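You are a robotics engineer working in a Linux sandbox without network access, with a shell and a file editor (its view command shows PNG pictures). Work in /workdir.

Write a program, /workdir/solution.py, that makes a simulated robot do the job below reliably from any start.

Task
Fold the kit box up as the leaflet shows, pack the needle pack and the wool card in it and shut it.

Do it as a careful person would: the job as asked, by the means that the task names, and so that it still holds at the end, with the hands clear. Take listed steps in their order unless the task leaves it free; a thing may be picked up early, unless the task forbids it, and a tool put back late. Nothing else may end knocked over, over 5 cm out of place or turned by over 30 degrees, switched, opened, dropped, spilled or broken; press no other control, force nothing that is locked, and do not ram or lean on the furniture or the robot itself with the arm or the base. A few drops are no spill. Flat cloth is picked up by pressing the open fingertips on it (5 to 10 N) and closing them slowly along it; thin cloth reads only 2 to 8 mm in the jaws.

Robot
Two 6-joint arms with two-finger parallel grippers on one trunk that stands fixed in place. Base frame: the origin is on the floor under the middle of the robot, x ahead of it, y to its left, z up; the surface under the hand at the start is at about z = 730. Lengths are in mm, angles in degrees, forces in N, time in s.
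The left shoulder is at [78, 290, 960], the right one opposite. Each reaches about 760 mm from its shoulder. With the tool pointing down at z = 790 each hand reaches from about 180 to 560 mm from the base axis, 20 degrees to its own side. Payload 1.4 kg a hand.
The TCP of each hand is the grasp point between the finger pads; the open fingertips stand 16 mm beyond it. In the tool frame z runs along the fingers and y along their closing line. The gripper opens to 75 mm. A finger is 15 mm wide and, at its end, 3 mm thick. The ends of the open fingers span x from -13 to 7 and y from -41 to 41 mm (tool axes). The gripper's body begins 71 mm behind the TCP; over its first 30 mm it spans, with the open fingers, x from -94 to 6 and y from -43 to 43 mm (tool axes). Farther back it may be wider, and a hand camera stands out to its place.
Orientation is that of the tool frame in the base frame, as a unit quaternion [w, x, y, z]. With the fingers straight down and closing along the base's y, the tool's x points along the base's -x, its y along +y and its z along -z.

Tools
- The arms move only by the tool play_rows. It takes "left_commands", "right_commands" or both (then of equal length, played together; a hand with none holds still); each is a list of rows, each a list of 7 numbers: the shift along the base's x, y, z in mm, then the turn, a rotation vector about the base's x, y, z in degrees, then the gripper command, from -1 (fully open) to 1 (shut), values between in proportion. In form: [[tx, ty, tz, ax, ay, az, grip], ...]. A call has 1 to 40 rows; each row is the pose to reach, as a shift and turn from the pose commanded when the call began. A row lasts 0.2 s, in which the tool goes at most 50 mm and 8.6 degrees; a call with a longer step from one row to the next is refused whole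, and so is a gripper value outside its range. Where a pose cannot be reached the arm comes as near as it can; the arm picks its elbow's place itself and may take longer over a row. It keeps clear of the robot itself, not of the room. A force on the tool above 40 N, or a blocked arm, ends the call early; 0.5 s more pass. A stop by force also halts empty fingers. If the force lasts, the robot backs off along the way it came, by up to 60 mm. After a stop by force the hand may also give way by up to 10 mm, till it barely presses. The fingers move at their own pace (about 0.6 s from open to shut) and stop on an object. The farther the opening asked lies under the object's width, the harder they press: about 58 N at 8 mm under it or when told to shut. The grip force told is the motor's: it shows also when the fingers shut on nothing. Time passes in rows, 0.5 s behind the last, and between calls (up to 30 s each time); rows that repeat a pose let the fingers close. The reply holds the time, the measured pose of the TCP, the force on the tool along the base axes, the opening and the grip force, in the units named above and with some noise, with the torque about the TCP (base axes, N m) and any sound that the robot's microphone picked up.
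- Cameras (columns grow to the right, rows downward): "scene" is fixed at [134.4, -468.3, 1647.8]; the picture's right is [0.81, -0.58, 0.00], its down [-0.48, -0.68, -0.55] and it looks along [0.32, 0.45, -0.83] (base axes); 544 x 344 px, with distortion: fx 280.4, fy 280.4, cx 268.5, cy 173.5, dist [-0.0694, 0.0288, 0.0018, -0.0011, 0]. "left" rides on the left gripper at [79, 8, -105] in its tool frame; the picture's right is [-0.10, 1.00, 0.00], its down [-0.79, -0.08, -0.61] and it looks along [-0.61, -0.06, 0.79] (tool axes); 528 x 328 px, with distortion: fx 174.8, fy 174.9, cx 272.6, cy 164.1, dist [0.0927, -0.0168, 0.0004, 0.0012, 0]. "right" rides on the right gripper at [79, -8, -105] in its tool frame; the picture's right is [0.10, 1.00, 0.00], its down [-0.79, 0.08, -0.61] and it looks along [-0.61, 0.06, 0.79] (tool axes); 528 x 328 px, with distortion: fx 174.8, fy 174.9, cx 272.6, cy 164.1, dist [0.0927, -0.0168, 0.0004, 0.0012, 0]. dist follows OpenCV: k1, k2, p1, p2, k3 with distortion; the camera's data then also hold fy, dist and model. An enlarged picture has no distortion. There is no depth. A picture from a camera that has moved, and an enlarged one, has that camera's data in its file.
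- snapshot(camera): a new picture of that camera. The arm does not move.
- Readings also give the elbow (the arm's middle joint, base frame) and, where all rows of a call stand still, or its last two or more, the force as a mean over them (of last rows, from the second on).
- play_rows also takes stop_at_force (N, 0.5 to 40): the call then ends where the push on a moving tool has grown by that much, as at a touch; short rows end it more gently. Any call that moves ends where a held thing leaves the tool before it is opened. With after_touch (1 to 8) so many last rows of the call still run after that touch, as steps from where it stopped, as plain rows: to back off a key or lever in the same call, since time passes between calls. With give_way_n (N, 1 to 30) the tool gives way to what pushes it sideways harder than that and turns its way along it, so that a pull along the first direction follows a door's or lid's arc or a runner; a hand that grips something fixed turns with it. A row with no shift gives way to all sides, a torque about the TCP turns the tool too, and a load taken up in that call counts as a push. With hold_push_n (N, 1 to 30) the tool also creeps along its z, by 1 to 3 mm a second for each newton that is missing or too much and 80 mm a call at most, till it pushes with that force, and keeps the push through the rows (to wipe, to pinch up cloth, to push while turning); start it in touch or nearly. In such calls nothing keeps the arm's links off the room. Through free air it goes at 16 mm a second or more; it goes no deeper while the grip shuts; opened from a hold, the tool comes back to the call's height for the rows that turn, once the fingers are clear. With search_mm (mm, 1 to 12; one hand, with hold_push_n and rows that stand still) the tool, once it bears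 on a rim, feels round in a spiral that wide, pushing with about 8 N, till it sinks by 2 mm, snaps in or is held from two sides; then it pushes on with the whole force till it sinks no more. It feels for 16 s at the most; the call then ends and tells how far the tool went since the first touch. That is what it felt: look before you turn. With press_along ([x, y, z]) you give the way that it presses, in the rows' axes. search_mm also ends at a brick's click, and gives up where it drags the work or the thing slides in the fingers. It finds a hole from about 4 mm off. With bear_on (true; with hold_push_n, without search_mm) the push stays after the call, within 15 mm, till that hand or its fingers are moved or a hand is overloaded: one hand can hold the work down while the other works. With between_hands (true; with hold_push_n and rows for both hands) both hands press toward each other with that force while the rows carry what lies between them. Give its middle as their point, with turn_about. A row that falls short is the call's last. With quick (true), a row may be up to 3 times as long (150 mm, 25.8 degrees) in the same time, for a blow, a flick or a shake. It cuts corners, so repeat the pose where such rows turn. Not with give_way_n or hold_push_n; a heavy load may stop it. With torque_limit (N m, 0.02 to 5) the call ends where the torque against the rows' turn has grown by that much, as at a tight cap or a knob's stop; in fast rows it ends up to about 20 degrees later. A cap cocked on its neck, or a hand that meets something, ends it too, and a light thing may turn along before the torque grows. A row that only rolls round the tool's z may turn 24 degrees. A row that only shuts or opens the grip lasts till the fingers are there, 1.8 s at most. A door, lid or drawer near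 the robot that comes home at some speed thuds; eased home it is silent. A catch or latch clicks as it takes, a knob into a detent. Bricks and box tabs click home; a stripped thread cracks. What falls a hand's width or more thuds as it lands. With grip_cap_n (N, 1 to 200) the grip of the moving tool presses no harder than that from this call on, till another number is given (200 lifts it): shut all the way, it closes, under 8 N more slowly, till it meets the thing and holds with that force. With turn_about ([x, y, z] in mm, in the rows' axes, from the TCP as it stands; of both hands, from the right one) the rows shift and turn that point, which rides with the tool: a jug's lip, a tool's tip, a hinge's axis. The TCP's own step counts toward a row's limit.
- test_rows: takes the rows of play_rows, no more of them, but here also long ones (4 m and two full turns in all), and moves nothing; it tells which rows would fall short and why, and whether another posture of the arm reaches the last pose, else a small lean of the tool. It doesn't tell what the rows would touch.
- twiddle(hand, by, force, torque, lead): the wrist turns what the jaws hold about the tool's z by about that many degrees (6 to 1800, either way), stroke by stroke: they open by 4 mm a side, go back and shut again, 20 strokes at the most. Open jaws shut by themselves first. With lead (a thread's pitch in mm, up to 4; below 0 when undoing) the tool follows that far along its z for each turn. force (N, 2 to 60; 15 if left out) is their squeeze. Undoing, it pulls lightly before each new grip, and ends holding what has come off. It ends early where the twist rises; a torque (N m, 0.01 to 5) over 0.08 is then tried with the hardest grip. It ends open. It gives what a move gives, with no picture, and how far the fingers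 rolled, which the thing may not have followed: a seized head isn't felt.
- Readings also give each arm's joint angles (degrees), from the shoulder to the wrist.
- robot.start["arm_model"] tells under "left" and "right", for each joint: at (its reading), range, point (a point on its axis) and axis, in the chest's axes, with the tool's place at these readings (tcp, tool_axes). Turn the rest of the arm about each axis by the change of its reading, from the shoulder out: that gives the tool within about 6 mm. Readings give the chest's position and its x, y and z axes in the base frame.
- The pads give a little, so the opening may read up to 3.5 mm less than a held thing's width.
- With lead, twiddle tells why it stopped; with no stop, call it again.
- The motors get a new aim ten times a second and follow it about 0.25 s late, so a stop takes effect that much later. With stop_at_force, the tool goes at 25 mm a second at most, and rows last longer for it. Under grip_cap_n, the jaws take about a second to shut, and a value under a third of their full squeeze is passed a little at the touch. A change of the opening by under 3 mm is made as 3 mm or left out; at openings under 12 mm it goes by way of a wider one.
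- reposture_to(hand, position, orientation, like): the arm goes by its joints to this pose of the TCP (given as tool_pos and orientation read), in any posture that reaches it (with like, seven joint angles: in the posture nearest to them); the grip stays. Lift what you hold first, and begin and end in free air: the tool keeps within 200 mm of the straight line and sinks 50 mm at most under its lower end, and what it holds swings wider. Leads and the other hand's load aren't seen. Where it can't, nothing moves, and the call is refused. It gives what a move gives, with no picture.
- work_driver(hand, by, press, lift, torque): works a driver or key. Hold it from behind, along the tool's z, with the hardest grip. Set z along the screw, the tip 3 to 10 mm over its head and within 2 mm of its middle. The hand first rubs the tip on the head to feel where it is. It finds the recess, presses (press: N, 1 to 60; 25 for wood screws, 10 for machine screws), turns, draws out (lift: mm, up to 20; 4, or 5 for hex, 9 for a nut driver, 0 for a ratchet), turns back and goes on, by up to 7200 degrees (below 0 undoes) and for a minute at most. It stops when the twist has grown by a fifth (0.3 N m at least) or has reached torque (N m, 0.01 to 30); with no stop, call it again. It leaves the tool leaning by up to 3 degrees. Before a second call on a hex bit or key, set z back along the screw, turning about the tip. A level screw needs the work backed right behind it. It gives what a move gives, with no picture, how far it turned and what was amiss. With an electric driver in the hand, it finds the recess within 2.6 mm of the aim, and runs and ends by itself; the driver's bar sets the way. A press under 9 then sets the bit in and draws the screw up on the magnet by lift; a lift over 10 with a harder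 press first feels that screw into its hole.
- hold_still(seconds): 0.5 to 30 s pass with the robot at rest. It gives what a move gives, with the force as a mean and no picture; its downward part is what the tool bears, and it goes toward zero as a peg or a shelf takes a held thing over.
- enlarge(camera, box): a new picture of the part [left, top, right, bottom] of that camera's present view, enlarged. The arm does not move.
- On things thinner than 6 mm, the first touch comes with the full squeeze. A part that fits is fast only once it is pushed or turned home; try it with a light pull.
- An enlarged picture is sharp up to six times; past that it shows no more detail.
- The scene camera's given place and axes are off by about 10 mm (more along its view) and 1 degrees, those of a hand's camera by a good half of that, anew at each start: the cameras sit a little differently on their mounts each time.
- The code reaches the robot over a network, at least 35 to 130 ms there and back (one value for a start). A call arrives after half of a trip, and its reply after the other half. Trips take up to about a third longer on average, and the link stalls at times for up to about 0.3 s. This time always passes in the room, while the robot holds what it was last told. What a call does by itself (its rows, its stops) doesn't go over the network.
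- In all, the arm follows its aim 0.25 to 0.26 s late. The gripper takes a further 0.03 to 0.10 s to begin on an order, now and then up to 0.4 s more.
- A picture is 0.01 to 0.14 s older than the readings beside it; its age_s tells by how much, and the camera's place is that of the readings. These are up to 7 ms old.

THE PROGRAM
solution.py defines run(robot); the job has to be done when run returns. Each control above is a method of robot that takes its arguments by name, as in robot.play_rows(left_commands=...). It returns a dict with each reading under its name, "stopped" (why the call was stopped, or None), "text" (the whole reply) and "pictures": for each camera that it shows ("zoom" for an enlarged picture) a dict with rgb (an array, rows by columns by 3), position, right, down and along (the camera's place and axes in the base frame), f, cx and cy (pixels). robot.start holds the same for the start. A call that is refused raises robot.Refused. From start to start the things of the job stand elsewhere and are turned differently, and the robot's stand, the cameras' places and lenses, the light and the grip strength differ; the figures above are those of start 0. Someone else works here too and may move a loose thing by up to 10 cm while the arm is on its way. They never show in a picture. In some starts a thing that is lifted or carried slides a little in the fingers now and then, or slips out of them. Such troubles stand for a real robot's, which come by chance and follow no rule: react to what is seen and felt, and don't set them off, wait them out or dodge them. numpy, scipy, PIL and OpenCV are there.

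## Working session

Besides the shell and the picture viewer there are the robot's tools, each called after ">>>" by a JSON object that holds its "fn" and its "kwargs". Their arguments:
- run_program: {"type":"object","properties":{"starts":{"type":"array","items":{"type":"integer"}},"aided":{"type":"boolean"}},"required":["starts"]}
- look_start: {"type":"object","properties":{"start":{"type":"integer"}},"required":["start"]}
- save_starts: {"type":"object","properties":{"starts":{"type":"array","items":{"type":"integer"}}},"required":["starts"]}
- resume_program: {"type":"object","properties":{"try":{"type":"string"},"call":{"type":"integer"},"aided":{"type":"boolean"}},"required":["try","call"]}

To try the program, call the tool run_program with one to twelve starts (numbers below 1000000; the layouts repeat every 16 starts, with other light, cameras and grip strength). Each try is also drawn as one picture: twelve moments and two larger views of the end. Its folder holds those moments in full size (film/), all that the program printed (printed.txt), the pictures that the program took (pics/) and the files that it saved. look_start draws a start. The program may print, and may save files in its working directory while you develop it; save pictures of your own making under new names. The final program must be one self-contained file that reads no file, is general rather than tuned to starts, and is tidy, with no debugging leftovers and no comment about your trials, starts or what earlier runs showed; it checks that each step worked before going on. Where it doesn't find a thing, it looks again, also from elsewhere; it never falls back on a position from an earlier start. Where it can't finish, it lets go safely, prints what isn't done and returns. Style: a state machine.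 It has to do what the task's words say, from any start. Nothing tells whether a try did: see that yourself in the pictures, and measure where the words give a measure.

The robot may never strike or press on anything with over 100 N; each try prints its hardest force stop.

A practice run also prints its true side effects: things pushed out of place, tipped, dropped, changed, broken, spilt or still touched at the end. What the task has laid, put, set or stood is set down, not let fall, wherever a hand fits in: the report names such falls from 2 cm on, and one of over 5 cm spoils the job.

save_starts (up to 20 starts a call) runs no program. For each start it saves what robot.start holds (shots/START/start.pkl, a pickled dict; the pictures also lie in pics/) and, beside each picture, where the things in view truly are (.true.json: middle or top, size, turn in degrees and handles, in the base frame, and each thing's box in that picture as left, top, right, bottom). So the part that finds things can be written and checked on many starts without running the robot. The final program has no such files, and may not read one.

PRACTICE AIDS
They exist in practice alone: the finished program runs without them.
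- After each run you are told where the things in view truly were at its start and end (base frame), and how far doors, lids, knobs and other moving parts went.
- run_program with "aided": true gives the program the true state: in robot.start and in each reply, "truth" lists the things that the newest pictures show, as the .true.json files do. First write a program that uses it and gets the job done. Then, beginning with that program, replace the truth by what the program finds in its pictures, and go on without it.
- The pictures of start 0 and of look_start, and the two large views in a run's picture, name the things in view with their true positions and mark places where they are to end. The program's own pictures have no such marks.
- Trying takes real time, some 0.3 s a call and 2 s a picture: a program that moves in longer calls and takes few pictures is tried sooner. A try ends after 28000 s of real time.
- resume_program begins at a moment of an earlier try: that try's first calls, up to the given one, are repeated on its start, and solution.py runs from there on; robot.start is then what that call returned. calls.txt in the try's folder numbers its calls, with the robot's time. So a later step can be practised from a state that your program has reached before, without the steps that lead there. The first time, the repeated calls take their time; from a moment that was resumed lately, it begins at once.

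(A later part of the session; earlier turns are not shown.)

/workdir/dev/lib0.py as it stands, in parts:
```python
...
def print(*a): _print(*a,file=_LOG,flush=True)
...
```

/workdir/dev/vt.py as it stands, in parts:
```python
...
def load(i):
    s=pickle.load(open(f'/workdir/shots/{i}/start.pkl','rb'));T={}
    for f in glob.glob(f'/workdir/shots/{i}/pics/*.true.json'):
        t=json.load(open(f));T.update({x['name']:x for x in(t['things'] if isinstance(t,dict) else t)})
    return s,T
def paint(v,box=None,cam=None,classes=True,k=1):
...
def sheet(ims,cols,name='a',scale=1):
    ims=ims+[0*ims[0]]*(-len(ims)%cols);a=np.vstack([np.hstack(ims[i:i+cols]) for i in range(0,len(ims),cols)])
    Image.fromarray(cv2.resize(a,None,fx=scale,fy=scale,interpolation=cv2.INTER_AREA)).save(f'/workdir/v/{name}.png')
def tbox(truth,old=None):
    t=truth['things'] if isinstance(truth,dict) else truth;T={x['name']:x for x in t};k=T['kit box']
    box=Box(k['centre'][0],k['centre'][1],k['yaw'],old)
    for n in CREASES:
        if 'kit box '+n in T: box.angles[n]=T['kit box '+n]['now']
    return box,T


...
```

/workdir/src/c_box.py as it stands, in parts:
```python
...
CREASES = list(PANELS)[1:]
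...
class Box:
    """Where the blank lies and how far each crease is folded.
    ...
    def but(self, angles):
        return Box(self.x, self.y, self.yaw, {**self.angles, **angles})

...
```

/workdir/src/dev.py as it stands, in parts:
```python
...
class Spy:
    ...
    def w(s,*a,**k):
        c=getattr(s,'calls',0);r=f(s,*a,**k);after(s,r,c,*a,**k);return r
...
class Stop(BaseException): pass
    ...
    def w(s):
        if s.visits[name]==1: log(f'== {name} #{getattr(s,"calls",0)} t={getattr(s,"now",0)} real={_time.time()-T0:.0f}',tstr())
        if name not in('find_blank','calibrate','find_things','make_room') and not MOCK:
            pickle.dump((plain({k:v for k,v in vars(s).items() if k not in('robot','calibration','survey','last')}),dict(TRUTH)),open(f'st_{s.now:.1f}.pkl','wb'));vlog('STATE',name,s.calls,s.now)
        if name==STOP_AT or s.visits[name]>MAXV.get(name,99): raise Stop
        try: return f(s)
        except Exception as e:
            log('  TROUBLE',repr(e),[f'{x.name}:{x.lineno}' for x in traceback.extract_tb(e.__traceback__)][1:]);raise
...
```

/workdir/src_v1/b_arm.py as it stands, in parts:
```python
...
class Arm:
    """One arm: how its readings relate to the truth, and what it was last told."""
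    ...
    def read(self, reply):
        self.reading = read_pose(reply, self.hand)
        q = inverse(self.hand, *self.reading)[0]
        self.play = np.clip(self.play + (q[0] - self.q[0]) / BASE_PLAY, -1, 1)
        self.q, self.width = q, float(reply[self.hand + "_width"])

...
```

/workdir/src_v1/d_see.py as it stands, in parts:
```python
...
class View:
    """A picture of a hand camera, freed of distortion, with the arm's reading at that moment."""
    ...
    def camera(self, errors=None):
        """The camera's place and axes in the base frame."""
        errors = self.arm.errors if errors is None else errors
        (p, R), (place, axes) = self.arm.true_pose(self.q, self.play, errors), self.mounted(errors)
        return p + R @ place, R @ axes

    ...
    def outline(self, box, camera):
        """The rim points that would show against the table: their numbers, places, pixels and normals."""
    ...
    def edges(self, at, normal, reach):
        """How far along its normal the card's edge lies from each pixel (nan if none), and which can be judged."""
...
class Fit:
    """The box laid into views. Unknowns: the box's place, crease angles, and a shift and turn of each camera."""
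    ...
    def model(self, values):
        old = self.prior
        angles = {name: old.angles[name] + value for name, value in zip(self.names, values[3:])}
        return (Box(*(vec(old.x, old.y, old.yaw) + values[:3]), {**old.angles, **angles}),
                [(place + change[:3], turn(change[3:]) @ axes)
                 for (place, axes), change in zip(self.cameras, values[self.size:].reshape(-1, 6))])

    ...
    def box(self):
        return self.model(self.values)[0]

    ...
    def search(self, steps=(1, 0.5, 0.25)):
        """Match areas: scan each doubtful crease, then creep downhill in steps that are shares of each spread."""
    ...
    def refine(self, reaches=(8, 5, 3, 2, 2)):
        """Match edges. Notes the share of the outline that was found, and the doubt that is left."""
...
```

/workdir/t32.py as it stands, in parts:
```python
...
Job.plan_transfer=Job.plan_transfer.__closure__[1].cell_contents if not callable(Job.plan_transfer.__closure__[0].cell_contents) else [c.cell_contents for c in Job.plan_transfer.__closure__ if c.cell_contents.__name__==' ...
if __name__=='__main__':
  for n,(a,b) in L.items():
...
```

```bash
cd /workdir && cat src/g_job.py
```

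```text
# ---------------------------------------------------------------- the job

LOOKOUTS = [(300, 180), (330, 430), (420, 120), (450, 350)]   # x, and y toward the hand's own side
SLOTS = {"needle pack": 36, "wool card": -19}                  # from the floor's middle toward the back wall

# state: what it achieves, how often it may run, and the creases that it works on
STATES = {
    "find_blank": ("finding the blank", 4, []),
    "calibrate": ("calibrating the arms on the blank", 4, []),
    "find_things": ("finding the needle pack and the wool card", 3, []),
    "make_room": ("making room for the blank", 8, []),
    "sides": ("folding the sides up", 24, ["left side", "right side"]),
    "ears": ("folding the ears in", 10, [name for name in CREASES if name.endswith("ear")]),
    "front_wall": ("folding the front wall up", 14, ["front wall", "inner wall"]),
    "wall_top": ("folding the wall top over", 5, ["front wall", "inner wall"]),
    "inner_wall": ("locking the inner wall", 8, ["front wall", "inner wall"]),
    "back_wall": ("folding the back wall up", 12, ["back wall", "lid", "lid flap"]),
    "lid_creases": ("folding the wings and the flap of the lid", 36, ["left lid wing", "right lid wing", "lid flap"]),
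    "pack": ("packing the box", 10, ["back wall"]),
    "shut": ("shutting the lid", 7, ["back wall", "lid"]),
}


def footprint(name, patch):
    """Discs (x, y, radius) that cover a thing."""
    length, width = THINGS[name][:2]
    return vec(*[(*(patch.place + t * length * heading(patch.heading))[:2], width / 2)
                 for t in np.linspace(-0.4, 0.4, 5)])


def takings(name, patch):
    """The poses that take a thing across its width, each with a mark for how upright it is."""
    width = THINGS[name][1]
    for flip, lean, roll in product((0, 180), (0, 10, 20, 30), (0, -8, 8, -16, 16)):
        side, raised = heading(patch.heading + flip), 4 + 6 * sind(lean) + 0.6 * width * abs(sind(roll))
        yield (-0.25 * lean - abs(roll), side,
               Aim(patch.place + raised * Z, turn(side * roll) @ leaning(side, lean), min(width + 24, OPEN)))


class Job(Folder):
    """The state machine. A state does one step, measures the result, and names the state to go on with."""

    def __init__(self, robot):
        super().__init__(robot)
        self.state, self.visits, self.shaken = "find_blank", Counter(), False
        self.calibration, self.survey = None, []
        self.loose, self.packed = {}, set()

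    def run(self):
        while self.state and self.visits[self.state] < STATES[self.state][1]:
            self.visits[self.state] += 1
            try:
                if self.shaken:
                    self.look_again()
                self.state, self.shaken = getattr(self, self.state)(), False
            except (Trouble, self.robot.Refused) as trouble:
                print(f"While {STATES[self.state][0]}: {trouble}.")
                self.shaken = True
                self.stand_clear()
        self.stand_clear()
        if self.state:
            print("Not done:", ", ".join(STATES[state][0] for state in list(STATES)[list(STATES).index(self.state):]))
        else:
            print("The box is folded, packed and shut.")

    def look_again(self):
        """Measure the creases that the present state works on."""
        creases = STATES[self.state][2]
        if self.state == "shut":
            self.look(self.front_hand, creases, guesses=(SHUT, GAPING))
        elif creases:
            self.look(self.front_hand if "front wall" in creases else self.lid_hand, creases)

    def stand_clear(self):
        """Let go of the card, and take both hands out of the way."""
        for hand in HANDS:
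            arm = self.arms[hand]
            try:
                if self.box and clearance(hand, Aim(*arm.pose(), arm.width, np.zeros(3)), self.box.cloud) < 10:
                    arm.rest()
                    self.let_go(hand, min(arm.width + 15, OPEN), 50)
                self.park(hand)
            except (Trouble, self.robot.Refused) as trouble:
                print(f"While standing clear: {trouble}.")

    def angle(self, name):
        return self.box.angles[name]

    def survey_picture(self, hand, aim):
        self.travel(hand, aim)
        self.survey.append(self.picture(hand))
        return self.survey[-1]

    def measure_table(self, views):
        self.table_edge, self.far_limit = find_table_edge(views, self.box), self.box.cloud[:, 0].max() + 25

    def find_blank(self):
        self.box, views = None, []
        for x, y in LOOKOUTS:
            for hand, sign in zip(HANDS, (1, -1)):
                views.append(self.survey_picture(hand, Aim(vec(x, sign * y, 970), leaning(-X, 10), OPEN)))
            self.calibration = Calibration(self.arms, find_blank(views))
            if sum(self.calibration.add(view) for view in views):
                self.calibration.solve()
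                self.box = self.calibration.box
                self.measure_table(views)
                return "calibrate"
        raise Trouble("the blank is not in sight")

    def calibration_poses(self, hand, count):
        """Poses that show much of the blank and differ as much as they can in their joint angles."""
        aims = [aim for along, distance in product((-90, 50, 190), (250, 330))
                for aim in self.viewpoints(hand, self.box.place(0, along), distance)]
        aims = [aim for aim, (_, shown) in zip(aims, self.foresee(hand, Fit([], self.box), aims)) if shown > 170]
        if len(aims) < count:
            raise Trouble("the blank cannot be seen from enough sides")
        joints = vec(*[self.arms[hand].joints(aim)[0] for aim in aims])
        joints /= joints.std(0)
        chosen = [np.argmin(np.linalg.norm(joints - joints.mean(0), axis=1))]
        while len(chosen) < count:
            chosen.append(np.argmax(cdist(joints, joints[chosen]).min(1)))
        return [aims[i] for i in chosen[:1] + sorted(chosen[1:], key=lambda i: joints[i, 5])]

    def calibrate(self):
        calibration, views = self.calibration, []
        for hand in HANDS:
            self.park(other(hand))
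            for index, aim in enumerate(self.calibration_poses(hand, 9)):
                views.append(self.survey_picture(hand, aim))
                if calibration.add(views[-1]) and index < 2:
                    calibration.solve()
            calibration.apexes[hand] = views[-1], find_apexes(views[-9:])
        misses = calibration.solve()
        self.box = calibration.box
        good = Counter(view.arm.hand for (view, _, _), miss in zip(calibration.sightings, misses) if miss < 4)
        if min(good[hand] for hand in HANDS) < max(6, 0.4 * len(misses) - 1):
            return "find_blank"
        self.measure_table(views)
        return "find_things"

    def find_things(self):
        for name in THINGS:
            patches = [patch for view in self.survey for patch in view.find(name) if patch.whole or patch.cut]
            patches.sort(key=lambda patch: (not patch.whole, -patch.area))
            self.locate(name, [patch.place for patch in patches[:3]])
        self.look(self.lid_hand)
        return "make_room"

    def overlook(self, spot):
        """A picture of a spot on the table, from as nearly above it as a hand gets."""
        hand = "left" if spot[1] > 0 else "right"
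        self.park(other(hand))
        aims = self.viewpoints(hand, spot, 260) or self.viewpoints(hand, spot * (0.8, 0.9, 1), 330)
        self.travel(hand, best([(-(aim.R @ GAZE)[2], aim) for aim in aims], "look at the table"))
        return self.picture(hand)

    def locate(self, name, hints):
        """Find a loose thing: first at the places hinted at, then all along the table."""
        for spot in [*hints, *[vec(x, y, TABLE) for x in (450, 560, 330) for y in (250, -250, 450, -450, 50)]]:
            for _ in range(3):
                patches = [patch for patch in self.overlook(spot).find(name) if patch.whole or patch.cut]
                if not patches:
                    break
                patch = max(patches, key=lambda patch: (patch.whole, patch.area))
                if patch.whole:
                    self.loose[name] = patch
                    return patch
                spot = patch.place
        raise Trouble(f"the {name} is not in sight")

    def space(self, at, discs=None):
        """How far the card would be from the loose things, or from other discs, if the box lay elsewhere."""
        if discs is None:
            discs = np.vstack([footprint(name, patch) for name, patch in self.loose.items()])
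        card = (self.box.rim[0] - self.box.place(0, 0)) @ turn(Z * (self.box.yaw - at.yaw)) + (at.x, at.y, 0)
        return np.min(cdist(discs[:, :2], card[:, :2]) - discs[:, 2:])

    def take_up(self, hand, name, pick):
        """Grip a thing. False if the jaws do not hold it."""
        _, width, height, _ = THINGS[name]
        self.park(other(hand))
        self.approach(hand, pick.but((height + 12) * Z))
        self.move(hand, pick, stride=12)
        self.settle(hand, within=1.5)
        return height - 6 < self.grip(hand, 0, cap=22) < width + 6

    def set_free(self, hand, name):
        arm = self.arms[hand]
        self.move(hand, arm.aim.but(width=min(max(arm.width, THINGS[name][1]) + 9, OPEN)))
        self.lift(hand, 60)

    def plan_shove(self, name, lane):
        """The hand, the grip and the shortest shift over bare table that get a thing out of the blank's lane."""
        patch, cells = self.loose[name], GRID[..., :2].reshape(-1, 2)
        discs = footprint(name, patch)
        bare = from_above(self.survey, "table") > 0.5 + 0.2 * from_above(self.survey, "open")
        taken = cells[~bare.ravel() & (cdist(cells, discs[:, :2]).min(1) > discs[0, 2] + 55)]
        hand, farthest = "left" if patch.place[1] > 0 else "right", max(self.far_limit - 30 - max(discs[:, 0]), 0)
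        for shift in sorted((vec(*step, 0) for step in product(range(-240, 241, 20), repeat=2)), key=np.linalg.norm):
            if (self.space(lane, discs + shift) > 42 and shift[0] <= farthest
                    and min(cdist(discs[:, :2] + t * shift[:2], taken).min() for t in (0.5, 1)) > discs[0, 2] + 25):
                options = [(mark, (hand, pick, shift)) for mark, _, pick in takings(name, patch)
                           if self.arms[hand].room([pick.but(way + up * Z) for way in (0, shift) for up in (0, 60)]) > 6]
                if options:
                    return best(options, f"shift the {name}")

    def make_room(self):
        sign = np.sign(self.box.back[1])
        lane = Box(np.clip(self.table_edge + 105, 385, 412), -15 * sign, 90 - 87 * sign)
        for name, patch in self.loose.items():
            plan = self.space(lane, footprint(name, patch)) < 27 and self.plan_shove(name, lane)
            if plan and self.visits["make_room"] < 6:
                hand, pick, shift = plan
                if self.take_up(hand, name, pick):
                    self.move(hand, pick.but(shift, width=0), stride=12)
                self.set_free(hand, name)
                self.locate(name, [patch.place + shift, patch.place])
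                return "make_room"
        return "sides"

    def arrange(self, *shifts, x=405, least=None):
        """Slide the box to where the hands work best, as far as the table and the loose things allow.

        That is at x, and by one of the shifts from the middle toward the lid's side; the farther from those, the
        nearer to the robot, down to the least x. True if the box was moved.
        """
        box, sign, options = self.box, np.sign(self.box.back[1]), []
        x, least = min(x, self.far_limit - 140), least or np.clip(self.table_edge + 105, 375, 412)
        for y, nearer, turned in product(range(-200, 201, 10), (0, 20, 40), (0, -7, 7, -14, 14)):
            off = min(abs(y - sign * shift) for shift in shifts)
            goal = Box(max(least, x - off / 2 - nearer), y, 90 - 87 * sign + turned, box.angles)
            cost = off + 1.5 * nearer + 8 * abs(turned) + 0.2 * abs(y - box.y) + 6 * max(0, 35 - self.space(goal))
            options.append((cost, goal))
        for _, goal in sorted(options, key=lambda option: option[0]):
            offs = vec(goal.x - box.x, goal.y - box.y, wrapped(goal.yaw - box.yaw))
            if np.all(abs(offs) < vec(18, 40, 6) / (1 + self.shaken)):
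                return False
            if min(self.space(box.toward(goal, t)) for t in np.linspace(0, 1, 9)) > min(12, self.space(box) - 1):
                (self.lead if self.angle("front wall") > 80 else self.slide)(goal)
                self.look(self.lid_hand)
                return True
        return False

    def arrange_for(self, name, *shifts):
        """Slide the box to where a flap on its far side is in reach, or one on its near side lies on the table."""
        if (self.box.middle(name) - self.box.place(0, 0)) @ self.box.away > 0:
            return self.arrange(*shifts, x=390, least=max(self.table_edge + 55, 340))
        x = np.clip(self.table_edge + 160, 400, 475)
        return self.arrange(*shifts, x=x, least=x)

    def sides(self):
        low = [name for name in self.box.pair("side") if self.angle(name) < 85]
        if not low:
            return "ears"
        name = low[0]
        if self.arrange_for(name, 120, -120):
            pass
        elif self.angle(name) < 45:
            self.look(self.stroke(name, HANDS, [along * self.box.back for along in (-25, 0, 25)], 130), [name])
        else:
            hand = self.sweep_side(name, 25 if self.angle(name) > 75 else 23)
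            self.look(hand, [name], [ear for ear in CREASES if PANELS[ear][0] == name])
        return "sides"

    def fold_ears(self, hand, names, holding_places):
        peaks = {name: 157 + 7 * (self.angle(name) > 60) for name in names}
        ways = [self.ear_way(hand, name, peaks[name]) for name in names]
        self.travel(hand, self.above(hand, ways[0][0]))
        self.hold(other(hand), holding_places, sum(ways, []), 10)
        for name in names:
            self.fold_ear(hand, name, peaks[name])
        self.lift(other(hand), 40)
        self.look(hand, names, self.box.pair("side"))

    def ears(self):
        for hand, end, shift, holding in ((self.lid_hand, "back", 50, -140), (self.front_hand, "front", -50, 190)):
            names = [name for name in self.box.pair(f"{end} ear") if self.angle(name) < 85]
            if names:
                if not self.arrange(shift):
                    self.fold_ears(hand, names, [self.box.place(0, holding, CARD)])
                return "ears"
        return "sides" if min(map(self.angle, self.box.pair("side"))) < 80 else "front_wall"

    def front_wall(self):
        hand = self.front_hand
        if self.angle("front wall") > 35:
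            return "wall_top"
        if self.arrange(-50):
            pass
        elif self.angle("front wall") + self.angle("inner wall") > 21:
            self.pull_front(hand)
            self.look(hand, ["front wall", "inner wall"])
        else:
            self.stroke("inner wall", [hand], [-20 * self.box.away], 160, widest=6)
            self.look(hand, ["inner wall"])
        return "front_wall"

    def wall_top(self):
        self.bend_wall_top(self.front_hand)
        self.look(self.front_hand, ["front wall", "inner wall"], ["wall top"])
        return "inner_wall" if self.angle("wall top") + self.angle("inner wall") > 42 else "wall_top"

    def inner_wall(self):
        hand = self.front_hand
        if self.angle("front wall") < 78:
            self.clicks = 0
            self.lock_front(hand)
            self.look(hand, ["front wall"])
        if self.angle("front wall") >= 78:
            self.press_wall_top(hand, (45, 0, -45)[self.visits["inner_wall"] % 3])
            self.look(hand, ["front wall"], [*self.box.pair("side"), *self.box.pair("back ear")])
        if self.angle("front wall") >= 78:
            return "back_wall" if self.angle("front wall") > 83 and self.clicks >= 2 else "inner_wall"
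        self.box = self.box.but({"wall top": 48, "inner wall": 55})
        self.look(hand, ["front wall", "inner wall"])
        return "inner_wall" if self.angle("wall top") + self.angle("inner wall") > 55 else "wall_top"

    def back_wall(self):
        hand, ears = self.lid_hand, self.box.pair("back ear")
        if self.angle("back wall") > 35:
            return "lid_creases"
        sprung, flat = [name for name in ears if self.angle(name) < 82], self.angle("back wall") < 5
        if flat and self.arrange(30 if sprung else -20):
            pass
        elif flat and sprung:
            self.fold_ears(hand, sprung, [self.box.place(0, -71, 55)])
        elif flat and self.angle("lid flap") < 23:
            self.stroke("lid flap", [hand], [-15 * self.box.away], 128, widest=11)
            self.look(hand, ["lid flap"])
        else:
            self.raise_lid(hand)
            self.look(hand, ["back wall", "lid flap"], ["lid"])
        return "back_wall"

    def lid_creases(self):
        """The box is rocked onto its lid for this, so that the table backs the creases."""
        hand, low = self.lid_hand, [name for name in self.box.pair("lid wing") if self.angle(name) < 86]
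        done, tipped = not low and self.angle("lid flap") >= 62, self.angle("tipped")
        if self.angle("back wall") < 30 and not tipped:
            return "back_wall"
        if done and not tipped:
            return "pack"
        if done or not tipped:
            self.lead(self.box.but({"tipped": 1 - tipped}))
            self.look(hand, [], ["back wall", "lid"])
        elif low:
            if not self.arrange_for(low[0], -50):
                self.look(self.stroke(low[0], [hand], [-10 * self.box.back], 167), low[:1])
        elif not self.arrange(-30):
            self.stroke("lid flap", [hand], [-15 * self.box.away], 128 + 6 * (self.angle("lid flap") > 54))
            self.look(hand, ["lid flap"])
        return "lid_creases"

    def plan_transfer(self, name, patch):
        """The hand, and its poses that take a thing and set it in its slot."""
        box, options = self.box, []
        shift = box.place(0, SLOTS[name], CARD) - patch.place
        for hand, (mark, side, pick) in product(HANDS, takings(name, patch)):
            put = pick.but(shift, R=turn(Z * (bearing(-box.away) - bearing(side))) @ pick.R, width=THINGS[name][1] + 8)
            room = self.arms[hand].room([pick, pick.but(40 * Z), put, put.but(75 * Z)])
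            if room > 2:
                space = min(clearance(hand, aim, box.standing) for aim in (pick, put, put.but(75 * Z)))
                options.append((2 * min(room, 12) + 1.5 * min(space, 4) + mark, (hand, pick, put)))
        return best(options, f"put the {name} in")

    def transfer(self, name):
        """Put a thing in its slot. Gives the hand."""
        hand, pick, put = self.plan_transfer(name, self.locate(name, [self.loose[name].place]))
        height = THINGS[name][2]
        if self.take_up(hand, name, pick):
            self.carrying = [vec(*pick.R.T @ (vec(x, y, TABLE + 12) - pick.tcp), radius)
                             for x, y, radius in footprint(name, self.loose[name])]
            try:
                self.approach(hand, self.above(hand, put.but(width=0)), within=1.5)
                self.move(hand, put.but(10 * Z, width=0), put.but(-2 * Z, width=0), stride=12)
            except Trouble:
                if self.arms[hand].width > height - 6:
                    self.travel(hand, pick.but(width=0))
            self.carrying = []
        self.set_free(hand, name)
        return hand

    def lies_inside(self, name):
        """Whether a thing lies on the floor of the box, clear of where the wings and the flap of the lid go."""
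        box, (length, width) = self.box, THINGS[name][:2]
        for patch in self.overlook(box.place(0, SLOTS[name])).find(name, TABLE + CARD):
            corners = vec(*product((-length / 2, length / 2), (-width / 2, width / 2), [0]))
            corners = corners @ turn(Z * patch.heading).T + patch.place - box.place(0, 0)
            if np.all(abs(corners @ box.away) < 84) and np.all(abs(corners @ box.back - 8) < 73):
                return True
        return False

    def pack(self):
        for name in SLOTS:
            if name not in self.packed:
                self.look(self.transfer(name))
                if self.lies_inside(name):
                    self.packed.add(name)
                return "pack"
        return "shut"

    def shut(self):
        gape = 180 - self.angle("back wall") - self.angle("lid")
        if self.angle("back wall") > 82 and gape < 2 + self.visits["shut"]:
            return None
        if gape < 20:
            self.press_lid(self.lid_hand)
        else:
            self.shut_lid(self.lid_hand)
        self.look_again()
        return "shut"


def run(robot):
    Job(robot).run()
```

>>> {"fn": "resume_program", "kwargs": {"try": "085_start24", "call": 672, "aided": true}}

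```text
start 24: the program ran to its end; ended at 2236 s after 421 calls; force stops 0; side effects: none; picture: runs/090_start24/film.png
truly, at the start (base frame, mm): kit box middle [512.0, 70.0, 731.0], turned -173.0 degrees; needle pack middle [659.0, -326.0, 740.0], turned 150.0 degrees; kit box inside top [512.0, 68.0, 733.0], turned -173.0 degrees; wool card middle [578.0, 352.0, 739.0], turned -74.0 degrees; kit box right lid wing middle [434.0, -143.0, 731.0], turned to 0.0 degrees (shut 90.0, open 0.0); kit box lid flap middle [545.0, -220.0, 731.0], turned to 0.0 degrees (shut 90.0, open 0.0); kit box inner wall middle [493.0, 228.0, 731.0], turned to -0.0 degrees (shut 90.0, open 0.0); kit box right front ear middle [388.0, 159.0, 731.0], turned to -0.0 degrees (shut 90.0, open 0.0)
truly, at the end (base frame, mm): kit box middle [400.0, 49.0, 731.0], turned 177.0 degrees; kit box wall top middle [404.0, 123.0, 783.0], turned to 83.9 degrees (shut 90.0, open 0.0); kit box front wall middle [404.0, 126.0, 757.0], turned to 89.5 degrees (shut 90.0, open 0.0); kit box lid flap middle [403.0, 116.0, 773.0], turned to 94.3 degrees (shut 90.0, open 0.0); kit box inner wall middle [403.0, 119.0, 758.0], turned to 95.2 degrees (shut 90.0, open 0.0)
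truly, parts that move: kit box right lid wing turns from 90 (shut) to 0 (open) degrees: 0 at the start, -18.3 to 62.8 on the way, -10.2 at the end; kit box lid flap turns from 90 (shut) to 0 (open) degrees: 0 at the start, -9.9 to 134.7 on the way, 94.3 at the end; kit box inner wall turns from 90 (shut) to 0 (open) degrees: -0 at the start, -0 to 95.6 on the way, 95.2 at the end; kit box right front ear turns from 90 (shut) to 0 (open) degrees: -0 at the start, -0 to 89.6 on the way, 89.6 at the end; kit box right side turns from 90 (shut) to 0 (open) degrees: 88.8 at the start, 88.8 to 89.2 on the way, 89.1 at the end; kit box right back ear turns from 90 (shut) to 0 (open) degrees: 90.1 at the start, 85.7 to 92.4 on the way, 91 at the end; kit box wall top turns from 90 (shut) to 0 (open) degrees: 83.5 at the start, 83.5 to 83.9 on the way, 83.9 at the end; kit box front wall turns from 90 (shut) to 0 (open) degrees: 89.5 at the start, 89.5 to 89.9 on the way, 89.5 at the end
The box is folded, packed and shut.
```

```bash
cd /workdir && cat runs/090_start24/log.txt
```

```text
resumed /workdir/runs/085_start24/st_1424.9.pkl
== lid_creases #672 t=1424.9 real=0 [404, 51] 176.0 t0 fw=90 iw=96 lbe=92 lfe=90 ls=89 rbe=90 rfe=90 rs=89 wt=84
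== back_wall #672 t=1424.9 real=0 [404, 51] 176.0 t0 fw=90 iw=96 lbe=92 lfe=90 ls=89 rbe=90 rfe=90 rs=89 wt=84
  stroke lf r cam-1 tilt0 roll33 d10 peak40 N23 room31
  see r (416,49,175) err[10.9 -2.7 -0.6] lf=12/12 q1.00/232/2
  stroke lf r cam-1 tilt0 roll33 d11 peak54 N23 room30
  see r (416,50,175) err[ 9.8 -2.9 -0.6] lf=24/24 q0.95/236/2
  raise_lid #714-731
  see r (417,50,176) err[10.6 -1.5 -1.2] bw=43/41 lf=7/6 l=-2/0 q0.95/329/2
  lead #737-743
  see r (418,47,175) err[13.5 15.1 -1.1] bw=38/38 l=0/-0 q0.85/309/2 TIP 38
  stroke llw r cam+1 tilt0 roll33 d10 peak40 N23 room30
  see r (416,48,174) err[13.2 15.1 -1. ] llw=16/16 q0.87/205/2 TIP 37
  stroke llw r cam+1 tilt0 roll33 d22 peak66 N23 room32
  see r (414,49,173) err[14.1 14.6 -1.4] llw=30/30 q0.85/203/2 TIP 37
  stroke llw r cam+1 tilt0 roll45 d22 peak157 N23 room39
  see r (410,47,173) err[10.5 12.6 -0.7] llw=88/87 q0.94/206/2 TIP 37
  lead #815-823
  see r (473,52,176) err[15.  13.5 -1.1] q0.87/147/1 TIP 37
  stroke rlw r cam+1 tilt0 roll33 d10 peak40 N23 room6
  see r (468,51,177) err[ 9.8 13.1 -0.5] rlw=30/17 q0.74/357/3 TIP 36
  stroke rlw r cam+1 tilt28 roll39 d22 peak153 N23 room9
  see r (475,59,176) err[15.6 18.6 -1.6] rlw=72/33 q0.76/393/3 TIP 36
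  stroke rlw r cam+1 tilt28 roll33 d44 peak167 N23 room12
  see r (470,58,177) err[11.5 15.8 -0.8] rlw=96/13 q0.83/292/3 TIP 36
  lead #898-905
  see r (410,29,177) err[ 8.4 17.5 -1.4] q0.83/163/1 TIP 36
  stroke lf r cam-1 tilt0 roll33 d18 peak54 N23 room33
  see r (414,31,177) err[11.8 14.1 -0.7] lf=23/25 q0.84/282/2 TIP 36
  stroke lf r cam-1 tilt0 roll33 d25 peak78 N23 room32
  see r (414,34,177) err[11.7 14.4 -1. ] lf=37/39 q0.78/262/2 TIP 36
  stroke lf r cam-1 tilt0 roll33 d26 peak128 N23 room30
  see r (414,34,176) err[12.5 13.5 -1.5] lf=76/77 q0.79/275/2 TIP 36
  lead #970-977
  see r (407,34,176) err[ 4.9  0.2 -0.9] bw=37/37 l=-2/-1 q0.78/207/2
== pack #982 t=2027.4 real=241 [402, 34] 177.0 t0 bw=37 fw=90 iw=96 lbe=91 lfe=90 llw=87 ls=89 lf=77 rbe=89 rfe=90 rlw=14 rs=89 wt=84
  found needle pack [ 668.8 -333.3] 149 [ 9.8 -7.3 -0.7] calls 3
  transfer needle pack right [ 4.9 -1.5 -8.6]
  see r (406,35,176) err[ 3.5  0.7 -0.7] q0.72/206/2
  inside needle pack True ([388.0, 1.0, 743.0], 177.0, 0)
  found wool card [596.2 347.9] 105 [18.2 -4.1 -1. ] calls 5
  transfer wool card left [ 1.3  0.4 -9.9]
  see l (416,33,176) err[14.1 -1.  -0.8] q0.96/47/1
  inside wool card True ([395.0, 57.0, 742.0], -3.0, 0)
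== shut #1035 t=2118.9 real=276 [402, 34] 177.0 t0 bw=37 fw=90 iw=96 lbe=91 lfe=90 llw=87 ls=89 lf=77 rbe=86 rfe=90 rlw=14 rs=89 wt=84
  shut_lid #1035-1066
  see l (416,50,176) err[15.8  0.8 -0.9] bw=83/89 l=92/85 q0.95/365/2
  see l (408,49,176) err[ 8.5 -0.5 -1.1] bw=87/90 l=88/85 q0.93/254/2
END None #1093 t=2235.8 real=330 [400, 49] 177.0 t0 bw=90 fw=90 iw=95 lbe=90 lfe=90 llw=88 ls=89 l=85 lf=94 rbe=91 rfe=90 rlw=-10 rs=89 wt=84 ([392.0, 75.0, 742.0], -3.0) ([386.0, 18.0, 743.0], 177.0)
```

View /workdir/runs/090_start24/film.png

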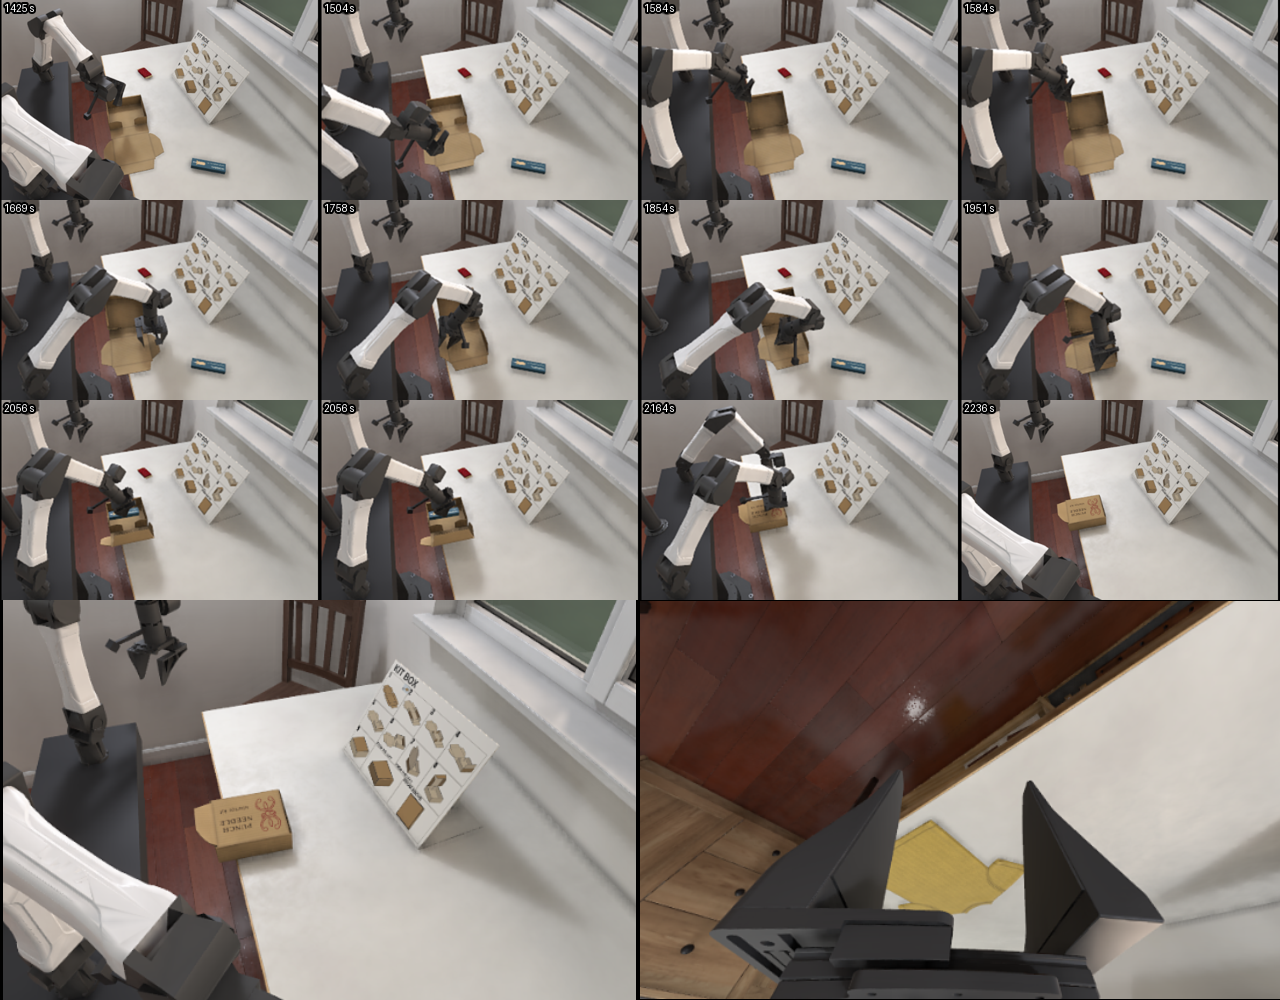

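```bash
cd /workdir && cat t16.py; ls runs/090_start24/*.pkl | tr '\n' ' ' | sed 's/runs\/090_start24\///g'; cat cl.sh; ./cl.sh 090 823 900
```

```text
exec(open('dev/vt.py').read())
run=sys.argv[1];ims=[];CL='c' in sys.argv
for n in [a for a in sys.argv[2:] if a!='c']:
    f=sorted(x for x in glob.glob(f'runs/{run}*/p*.pkl') if int(x[-8:-4])>=int(n))[0]
    d=pickle.load(open(f,'rb'));a=Arm.__new__(Arm);vars(a).update(d['arms'][d['hand']]);v=View(a,d['pic'],d['other']);B=Box(*d['box']);T=tbox(list(d['truth'].values()),B.angles)[0]
    B=Box(B.x,B.y,B.yaw,T.angles);F=Fit([v],B).search().refine();box,c=F.model(F.values);print(f,round(F.share,2),F.count,v.camera()[0])
    ims+=[paint(v,box,c[0],False)]+[paint(v)]*CL
sheet(ims,2 if CL else 3 if len(ims)>4 else 2)
p0693.pkl p0695.pkl p0712.pkl p0714.pkl p0735.pkl p0737.pkl p0746.pkl p0748.pkl p0769.pkl p0771.pkl p0790.pkl p0792.pkl p0812.pkl p0815.pkl p0826.pkl p0845.pkl p0847.pkl p0850.pkl p0852.pkl p0872.pkl p0874.pkl p0877.pkl p0894.pkl p0896.pkl p0898.pkl p0908.pkl p0929.pkl p0931.pkl p0947.pkl p0949.pkl p0968.pkl p0970.pkl p0980.pkl p0982.pkl p0985.pkl p1006.pkl p1008.pkl p1010.pkl p1015.pkl p1033.pkl p1035.pkl p1072.pkl p1074.pkl p1089.pkl p1091.pkl st_1424.9.pkl st_1467.5.pkl st_1503.7.pkl st_1559.9.pkl st_1583.9.pkl st_1625.0.pkl st_1663.8.pkl st_1706.7.pkl st_1731.2.pkl st_1784.6.pkl st_1831.6.pkl st_1868.1.pkl st_1889.7.pkl st_1931.6.pkl st_1963.2.pkl st_1997.1.pkl st_2027.4.pkl st_2072.9.pkl st_2118.9.pkl st_2188.2.pkl st_2229.4.pkl #!/bin/bash
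# cl.sh RUN from to [pattern-to-drop]
awk -v a=$2 -v b=$3 '{if(match($0,/^ +#[0-9]+/)){n=substr($1,2)+0}; if(n>=a&&n<=b)print}' /workdir/runs/$1*/calls_log.txt | grep -v "${4:-settle\|travel}" | sed 's/  */ /g;s/\[ /[/g;s/ \]/]/g;s/^ //;s/ [a-z_<>]*\// /' | cut -c1-200
#823 let_go:1062 r[86.8 51.1 101.7] m[2.2 2.1 0.8] w30 F2 L4 | [458, 38] 177.0 t37 bw=37 llw=87 lf=6
lead #815-823
see r (473,52,176) err[15. 13.5 -1.1] q0.87/147/1 TIP 37
STATE lid_creases 826 1731.2
stroke rlw r cam+1 tilt0 roll33 d10 peak40 N23 room6
#831 stroke:1350 r[109.6 200.6 -0.9] m[-3.6 2.4 2.6] w70 F3 L12 | [458, 38] 177.0 t37 bw=37 llw=87 lf=6
#832 stroke:1352 r[110.1 200.5 -1.3] m[-4.1 2.5 3.] w70 F7 L21 | [458, 38] 177.0 t37 bw=37 llw=87 lf=6
#833 stroke:1352 r[104.4 200.9 -1.3] m[-4.9 2.1 3.3] w57 F14 L25 | [458, 38] 177.0 t37 bw=37 llw=87 lf=6
#834 stroke:1352 r[104.1 200.9 -2.5] m[-4.5 2.1 4.6] w54 F24 L54 | [457, 38] 177.0 t37 bw=36 llw=87 lf=6
#835 stroke:1354 r[103. 200.8 -2.5] m[-3.5 2.2 4.6] w52 F26 L55 | [457, 38] 177.0 t37 bw=36 llw=87 lf=6
#836 stroke:1354 r[75.2 200.5 -1.] m[-3.2 2.5 5.] w51 F24 L53 | [457, 38] 177.0 t37 bw=36 llw=87 lf=6 rlw=15
#837 stroke:1354 r[73.9 200.3 -0.7] m[-1.9 2.6 5.3] w50 F24 L57 | [457, 38] 177.0 t37 bw=36 llw=87 lf=6 rlw=30
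#838 stroke:1354 r[75.8 200.8 -1.8] m[-3.8 2.2 6.9] w44 F21 L81 | [458, 38] 177.0 t37 bw=36 llw=87 lf=6 rlw=42
#839 stroke:1357 r[78. 201. -3.] m[-6. 2. 8.1] w41 F22 L81 | [458, 38] 177.0 t36 bw=36 llw=87 lf=6 rlw=39
#840 stroke:1358 r[82.8 201.6 1.9] m[-10.8 1.4 3.2] w74 F13 L44 | [458, 38] 177.0 t36 bw=36 llw=87 lf=6 rlw=17
#841 stroke:1359 r[83.9 203.4 4.8] m[-11.9 -0.4 0.3] w74 F1 L14 | [458, 38] 177.0 t36 bw=36 llw=87 lf=6 rlw=17
#842 stroke:1360 r[70. 203.5 58.7] m[2. -0.5 1.] w75 F3 L5 | [458, 38] 177.0 t36 bw=36 llw=87 lf=6 rlw=17
see r (468,51,177) err[9.8 13.1 -0.5] rlw=30/17 q0.74/357/3 TIP 36
STATE lid_creases 852 1784.6
stroke rlw r cam+1 tilt28 roll39 d22 peak153 N23 room9
#859 stroke:1350 r[64.9 205.6 0.7] m[-5.2 -2.6 2.8] w75 F4 L29 | [458, 38] 177.0 t36 bw=36 llw=87 lf=6 rlw=17
#860 stroke:1352 r[69.8 208.8 -2.8] m[-10.1 -5.8 6.3] w75 F21 L95 | [458, 38] 177.0 t36 bw=36 llw=87 lf=6 rlw=17
#861 stroke:1354 r[69.9 209. -5.2] m[-10.1 -6. 8.7] w59 F24 L91 | [458, 38] 177.0 t36 bw=36 llw=87 lf=6 rlw=17
#862 stroke:1354 r[64.8 206.8 -0.4] m[-5. -3.8 4.6] w57 F24 L65 | [458, 38] 177.0 t36 bw=36 llw=87 lf=6 rlw=36
#863 stroke:1354 r[64.3 206.9 0.5] m[-4.6 -3.9 4.3] w52 F24 L61 | [458, 38] 177.0 t36 bw=36 llw=87 lf=6 rlw=55
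#864 stroke:1354 r[75.1 207.5 -0.3] m[-15.4 -4.5 5.6] w40 F22 L89 | [458, 38] 177.0 t36 bw=36 llw=87 lf=6 rlw=63
#865 stroke:1356 r[83.4 207.7 6.2] m[-23.7 -4.7 -0.9] w38 F25 L103 | [458, 39] 177.0 t36 bw=36 llw=87 lf=6 rlw=62
#866 stroke:1356 r[87.2 207.9 10.] m[-27.4 -4.9 -4.6] w37 F25 L111 | [458, 39] 177.0 t36 bw=36 llw=87 lf=6 rlw=63
#867 stroke:1357 r[87.2 207.9 10.1] m[-27.5 -4.9 -4.7] w37 F26 L111 | [458, 39] 177.0 t36 bw=36 llw=87 lf=6 rlw=63
#868 stroke:1358 r[77.5 207.2 2.2] m[-17.8 -4.2 3.2] w74 F12 L46 | [458, 39] 177.0 t36 bw=36 llw=87 lf=6 rlw=33
#869 stroke:1359 r[74.3 204.4 5.4] m[-14.6 -1.4 -0.1] w75 F1 L16 | [459, 40] 178.0 t36 bw=36 llw=87 lf=6 rlw=33
#870 stroke:1360 r[58.2 202.2 60.5] m[1.5 0.8 -0.7] w75 F4 L4 | [459, 40] 178.0 t36 bw=36 llw=87 lf=6 rlw=33
see r (475,59,176) err[15.6 18.6 -1.6] rlw=72/33 q0.76/393/3 TIP 36
STATE lid_creases 877 1831.6
stroke rlw r cam+1 tilt28 roll33 d44 peak167 N23 room12
#881 stroke:1350 r[42.3 204.3 0.9] m[-3.9 -1.3 2.6] w71 F6 L33 | [459, 42] 178.0 t36 bw=36 llw=87 lf=6
#882 stroke:1352 r[48.5 207.6 -3.6] m[-10.1 -4.6 7.1] w71 F23 L101 | [459, 42] 178.0 t36 bw=36 llw=87 lf=6
#883 stroke:1354 r[48.6 207.8 -6.6] m[-10.2 -4.8 10.1] w55 F26 L97 | [459, 42] 178.0 t36 bw=36 llw=87 lf=6
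#884 stroke:1354 r[39.8 205.8 -2.] m[-1.4 -2.8 6.1] w36 F26 L73 | [459, 42] 178.0 t36 bw=36 llw=87 lf=6 rlw=13
#885 stroke:1354 r[38.1 205.2 -1.9] m[0.3 -2.2 6.7] w32 F25 L72 | [459, 42] 178.0 t36 bw=36 llw=87 lf=6 rlw=13
#886 stroke:1354 r[37.2 204.4 -2.7] m[1.2 -1.4 7.8] w28 F26 L82 | [459, 42] 178.0 t36 bw=36 llw=87 lf=6 rlw=13
#887 stroke:1356 r[41.4 205.7 -0.] m[-3. -2.7 5.1] w22 F27 L88 | [459, 42] 178.0 t36 bw=36 llw=87 lf=6 rlw=13
#888 stroke:1356 r[40.9 205.1 -0.5] m[-2.5 -2.1 5.6] w12 F26 L90 | [459, 42] 178.0 t36 bw=36 llw=87 lf=6 rlw=13
#889 stroke:1357 r[40.8 205.3 -0.5] m[-2.4 -2.3 5.6] w12 F24 L90 | [459, 42] 178.0 t36 bw=36 llw=87 lf=6 rlw=13
#890 stroke:1358 r[41.2 204.7 2.] m[-2.8 -1.7 3.1] w74 F14 L41 | [459, 42] 178.0 t36 bw=36 llw=87 lf=6 rlw=13
#891 stroke:1359 r[42.7 204.2 4.4] m[-4.3 -1.2 0.7] w75 F3 L10 | [459, 42] 178.0 t36 bw=36 llw=87 lf=6 rlw=13
#892 stroke:1360 r[35.6 202.1 56.4] m[2.8 0.9 3.4] w75 F3 L4 | [459, 42] 178.0 t36 bw=36 llw=87 lf=6 rlw=13
see r (470,58,177) err[11.5 15.8 -0.8] rlw=96/13 q0.83/292/3 TIP 36
STATE lid_creases 898 1868.1
```

```bash
cd /workdir && cat dev/vt.py; cat > t34.py <<'EOF'
exec(open('dev/vt.py').read())
run=sys.argv[1];ims=[];CL='c' in sys.argv
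for n in [a for a in sys.argv[2:] if a!='c']:
    f=sorted(x for x in glob.glob(f'runs/{run}*/p*.pkl') if int(x[-8:-4])>=int(n))[0]
    d=pickle.load(open(f,'rb'));a=Arm.__new__(Arm);vars(a).update(d['arms'][d['hand']]);v=View(a,d['pic'],d['other'],d['edge']);B=Box(*d['box']);T=tbox(list(d['truth'].values()),B.angles)[0]
    B=Box(B.x,B.y,B.yaw,{**T.angles,'tipped':B.angles['tipped']});F=Fit([v],B).search().refine();box,c=F.model(F.values);print(f,round(F.share,2),F.count,v.camera()[0])
    ims+=[paint(v,box,c[0],False)]+[paint(v)]*CL
sheet(ims,2 if CL else 3 if len(ims)>4 else 2)
EOF
python3 t34.py 090 845 847 850 852
```

```text
import pickle,json,glob,time,sys
from PIL import Image
for f in('a_geom','b_arm','c_box','d_see'): exec(open(f'/workdir/src/{f}.py').read())
np.set_printoptions(precision=1,suppress=True,linewidth=200)
def load(i):
    s=pickle.load(open(f'/workdir/shots/{i}/start.pkl','rb'));T={}
    for f in glob.glob(f'/workdir/shots/{i}/pics/*.true.json'):
        t=json.load(open(f));T.update({x['name']:x for x in(t['things'] if isinstance(t,dict) else t)})
    return s,T
def paint(v,box=None,cam=None,classes=True,k=1):
    im=np.clip(v.rgb,0,255).astype('u1')
    if classes:
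        im=im//2
        for m,c in((v.table,(60,60,127)),(v.card,(0,127,0)),(v.things['wool card'],(127,0,127)),(v.things['needle pack'],(0,127,127)),(~v.open,(60,0,0))): im[m]+=np.array(c,'u1')
    im=cv2.resize(im,None,fx=k,fy=k,interpolation=cv2.INTER_CUBIC)
    if box:
        d=v.drawn(box,cam or v.camera(),k).astype('u1');im[(cv2.dilate(d,np.ones((3,3)))-d)>0]=(255,255,0) if classes else (0,0,255)
    return im
def sheet(ims,cols,name='a',scale=1):
    ims=ims+[0*ims[0]]*(-len(ims)%cols);a=np.vstack([np.hstack(ims[i:i+cols]) for i in range(0,len(ims),cols)])
    Image.fromarray(cv2.resize(a,None,fx=scale,fy=scale,interpolation=cv2.INTER_AREA)).save(f'/workdir/v/{name}.png')
def tbox(truth,old=None):
    t=truth['things'] if isinstance(truth,dict) else truth;T={x['name']:x for x in t};k=T['kit box']
    box=Box(k['centre'][0],k['centre'][1],k['yaw'],old)
    for n in CREASES:
        if 'kit box '+n in T: box.angles[n]=T['kit box '+n]['now']
    return box,T


NONE=np.zeros((0,4))
def kept(path,h):
    d=pickle.load(open(path,'rb'));a=Arm.__new__(Arm);vars(a).update(d['arms'][h]);return View(a,d['pic'],NONE),d
runs/090_start24/p0845.pkl 0.94 146 [236.7  31.3 874.3]
runs/090_start24/p0847.pkl 0.89 140 [ 225.1 -101.3  895.1]
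runs/090_start24/p0850.pkl 0.96 144 [271.2   5.7 919.6]
runs/090_start24/p0852.pkl 0.99 174 [242.3  -1.  929.1]
```

View /workdir/v/a.png

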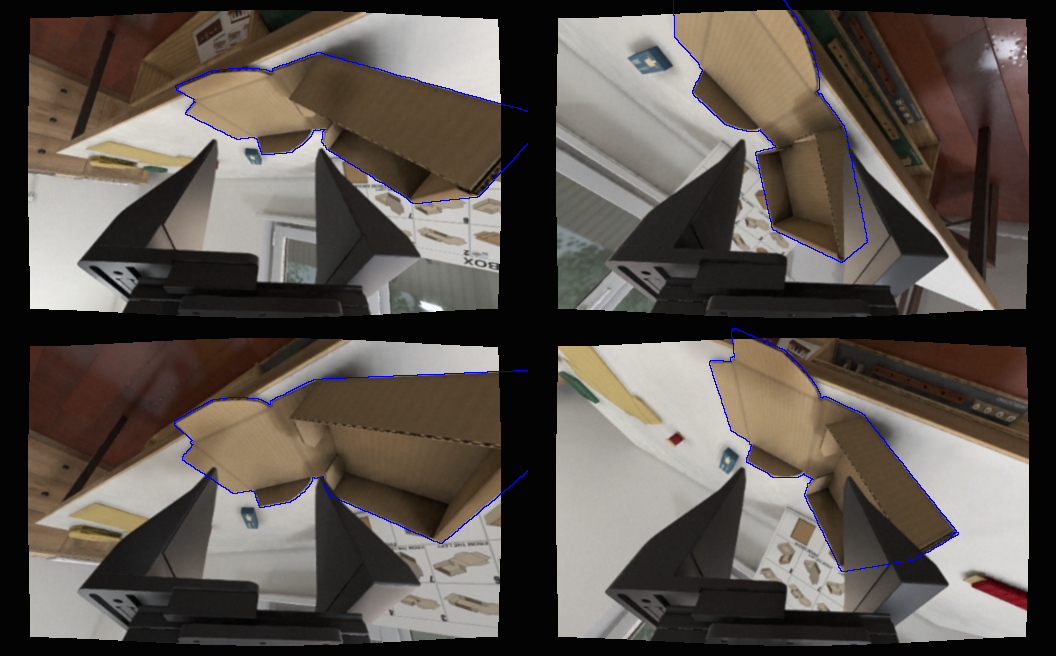

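```bash
cd /workdir && cat > t35.py <<'EOF'
exec(open('dev/vt.py').read())
def get(run,n):
    f=sorted(x for x in glob.glob(f'runs/{run}*/p*.pkl') if int(x[-8:-4])>=int(n))[0]
    d=pickle.load(open(f,'rb'));a=Arm.__new__(Arm);vars(a).update(d['arms'][d['hand']]);return View(a,d['pic'],d['other'],d['edge']),d
if __name__=='__main__':
  run=sys.argv[1];names={ ''.join(w[0] for w in n.split()):n for n in CREASES}
  cre={names[a]:25. if i==0 else 6. for i,a in enumerate(sys.argv[2].split(','))}
  vs=[get(run,n) for n in sys.argv[3:]];V=[v for v,_ in vs];d=vs[0][1];B=Box(*d['box']);T=tbox(list(d['truth'].values()),B.angles)[0]
  print('edge',d['edge'],B.x,B.y,B.yaw,{k:(round(v),round(T.angles[k])) for k,v in B.angles.items()})
  for i in range(1,len(V)+1):
    for tag,F in(('search',Fit(V[:i],B,cre).search().refine()),('plain',Fit(V[:i],B,cre).refine()),('true',Fit(V[:i],B.but({**T.angles,'tipped':B.angles['tipped']}),cre).refine())):
        print(i,tag,round(F.share,2),F.count,F.values[:F.size],[round(F.box.angles[n]) for n in cre],np.sqrt(np.diag(F.covariance)))
  F=Fit(V,B,cre).search().refine();box,cs=F.model(F.values);ims=[]
  for v,c in zip(V,cs):
    im=paint(v,box,c,True);idx,pts,at,nr=v.outline(box,c);off,cl=v.edges(at,nr,2)
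    for p,o,k in zip(at,off,cl):
        if k: cv2.circle(im,tuple(int(x) for x in p),2,(255,255,255) if abs(o)<1.2 else (255,0,0),-1)
    ims.append(im)
  sheet(ims,2)
EOF
python3 t35.py 090 rlw 845 847 850 852
```

```text
edge 365.0 473.0416144894763 51.50029464491883 175.9254973723324 {'left side': (90, 89), 'right side': (88, 89), 'left front ear': (96, 90), 'right front ear': (90, 90), 'left back ear': (94, 91), 'right back ear': (90, 90), 'front wall': (94, 90), 'wall top': (85, 84), 'inner wall': (95, 96), 'back wall': (38, 36), 'lid': (0, 0), 'left lid wing': (88, 87), 'right lid wing': (17, 17), 'lid flap': (7, 6), 'tipped': (1, 1)}
1 search 0.66 107 [-0.4  2.8 -0.5 13.3] [31] [1.8 1.5 0.5 7.7]
1 plain 0.69 113 [-1.6  2.5 -0.3 12.6] [30] [2.  1.6 0.5 8.2]
1 true 0.94 146 [-1.9 -1.5  0.4  2.6] [20] [1.7 1.5 0.5 7.5]
2 search 0.69 227 [-0.3  1.9 -0.7 14.7] [32] [1.4 1.2 0.4 5.2]
2 plain 0.68 228 [-0.5  1.9 -0.6 15. ] [32] [1.5 1.2 0.4 5.3]
2 true 0.91 285 [-1.9 -1.5  0.4  3.8] [21] [1.3 1.1 0.3 7.7]
3 search 0.68 326 [-4.1  1.   0.3 13.8] [31] [1.1 1.  0.3 5.7]
3 plain 0.7 328 [-4.1  0.8  0.3 12.6] [30] [1.2 1.  0.3 6.6]
3 true 0.93 430 [-2.6 -2.   0.6  2. ] [19] [0.9 0.9 0.3 6.6]
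4 search 0.72 464 [-5.6 -0.4  0.7 11.9] [29] [1.  0.9 0.3 5. ]
4 plain 0.72 465 [-5.6 -0.4  0.7 11.7] [29] [1.  0.9 0.3 5.1]
4 true 0.95 604 [-3.  -2.4  0.7  2.1] [19] [0.8 0.8 0.2 5.6]
```

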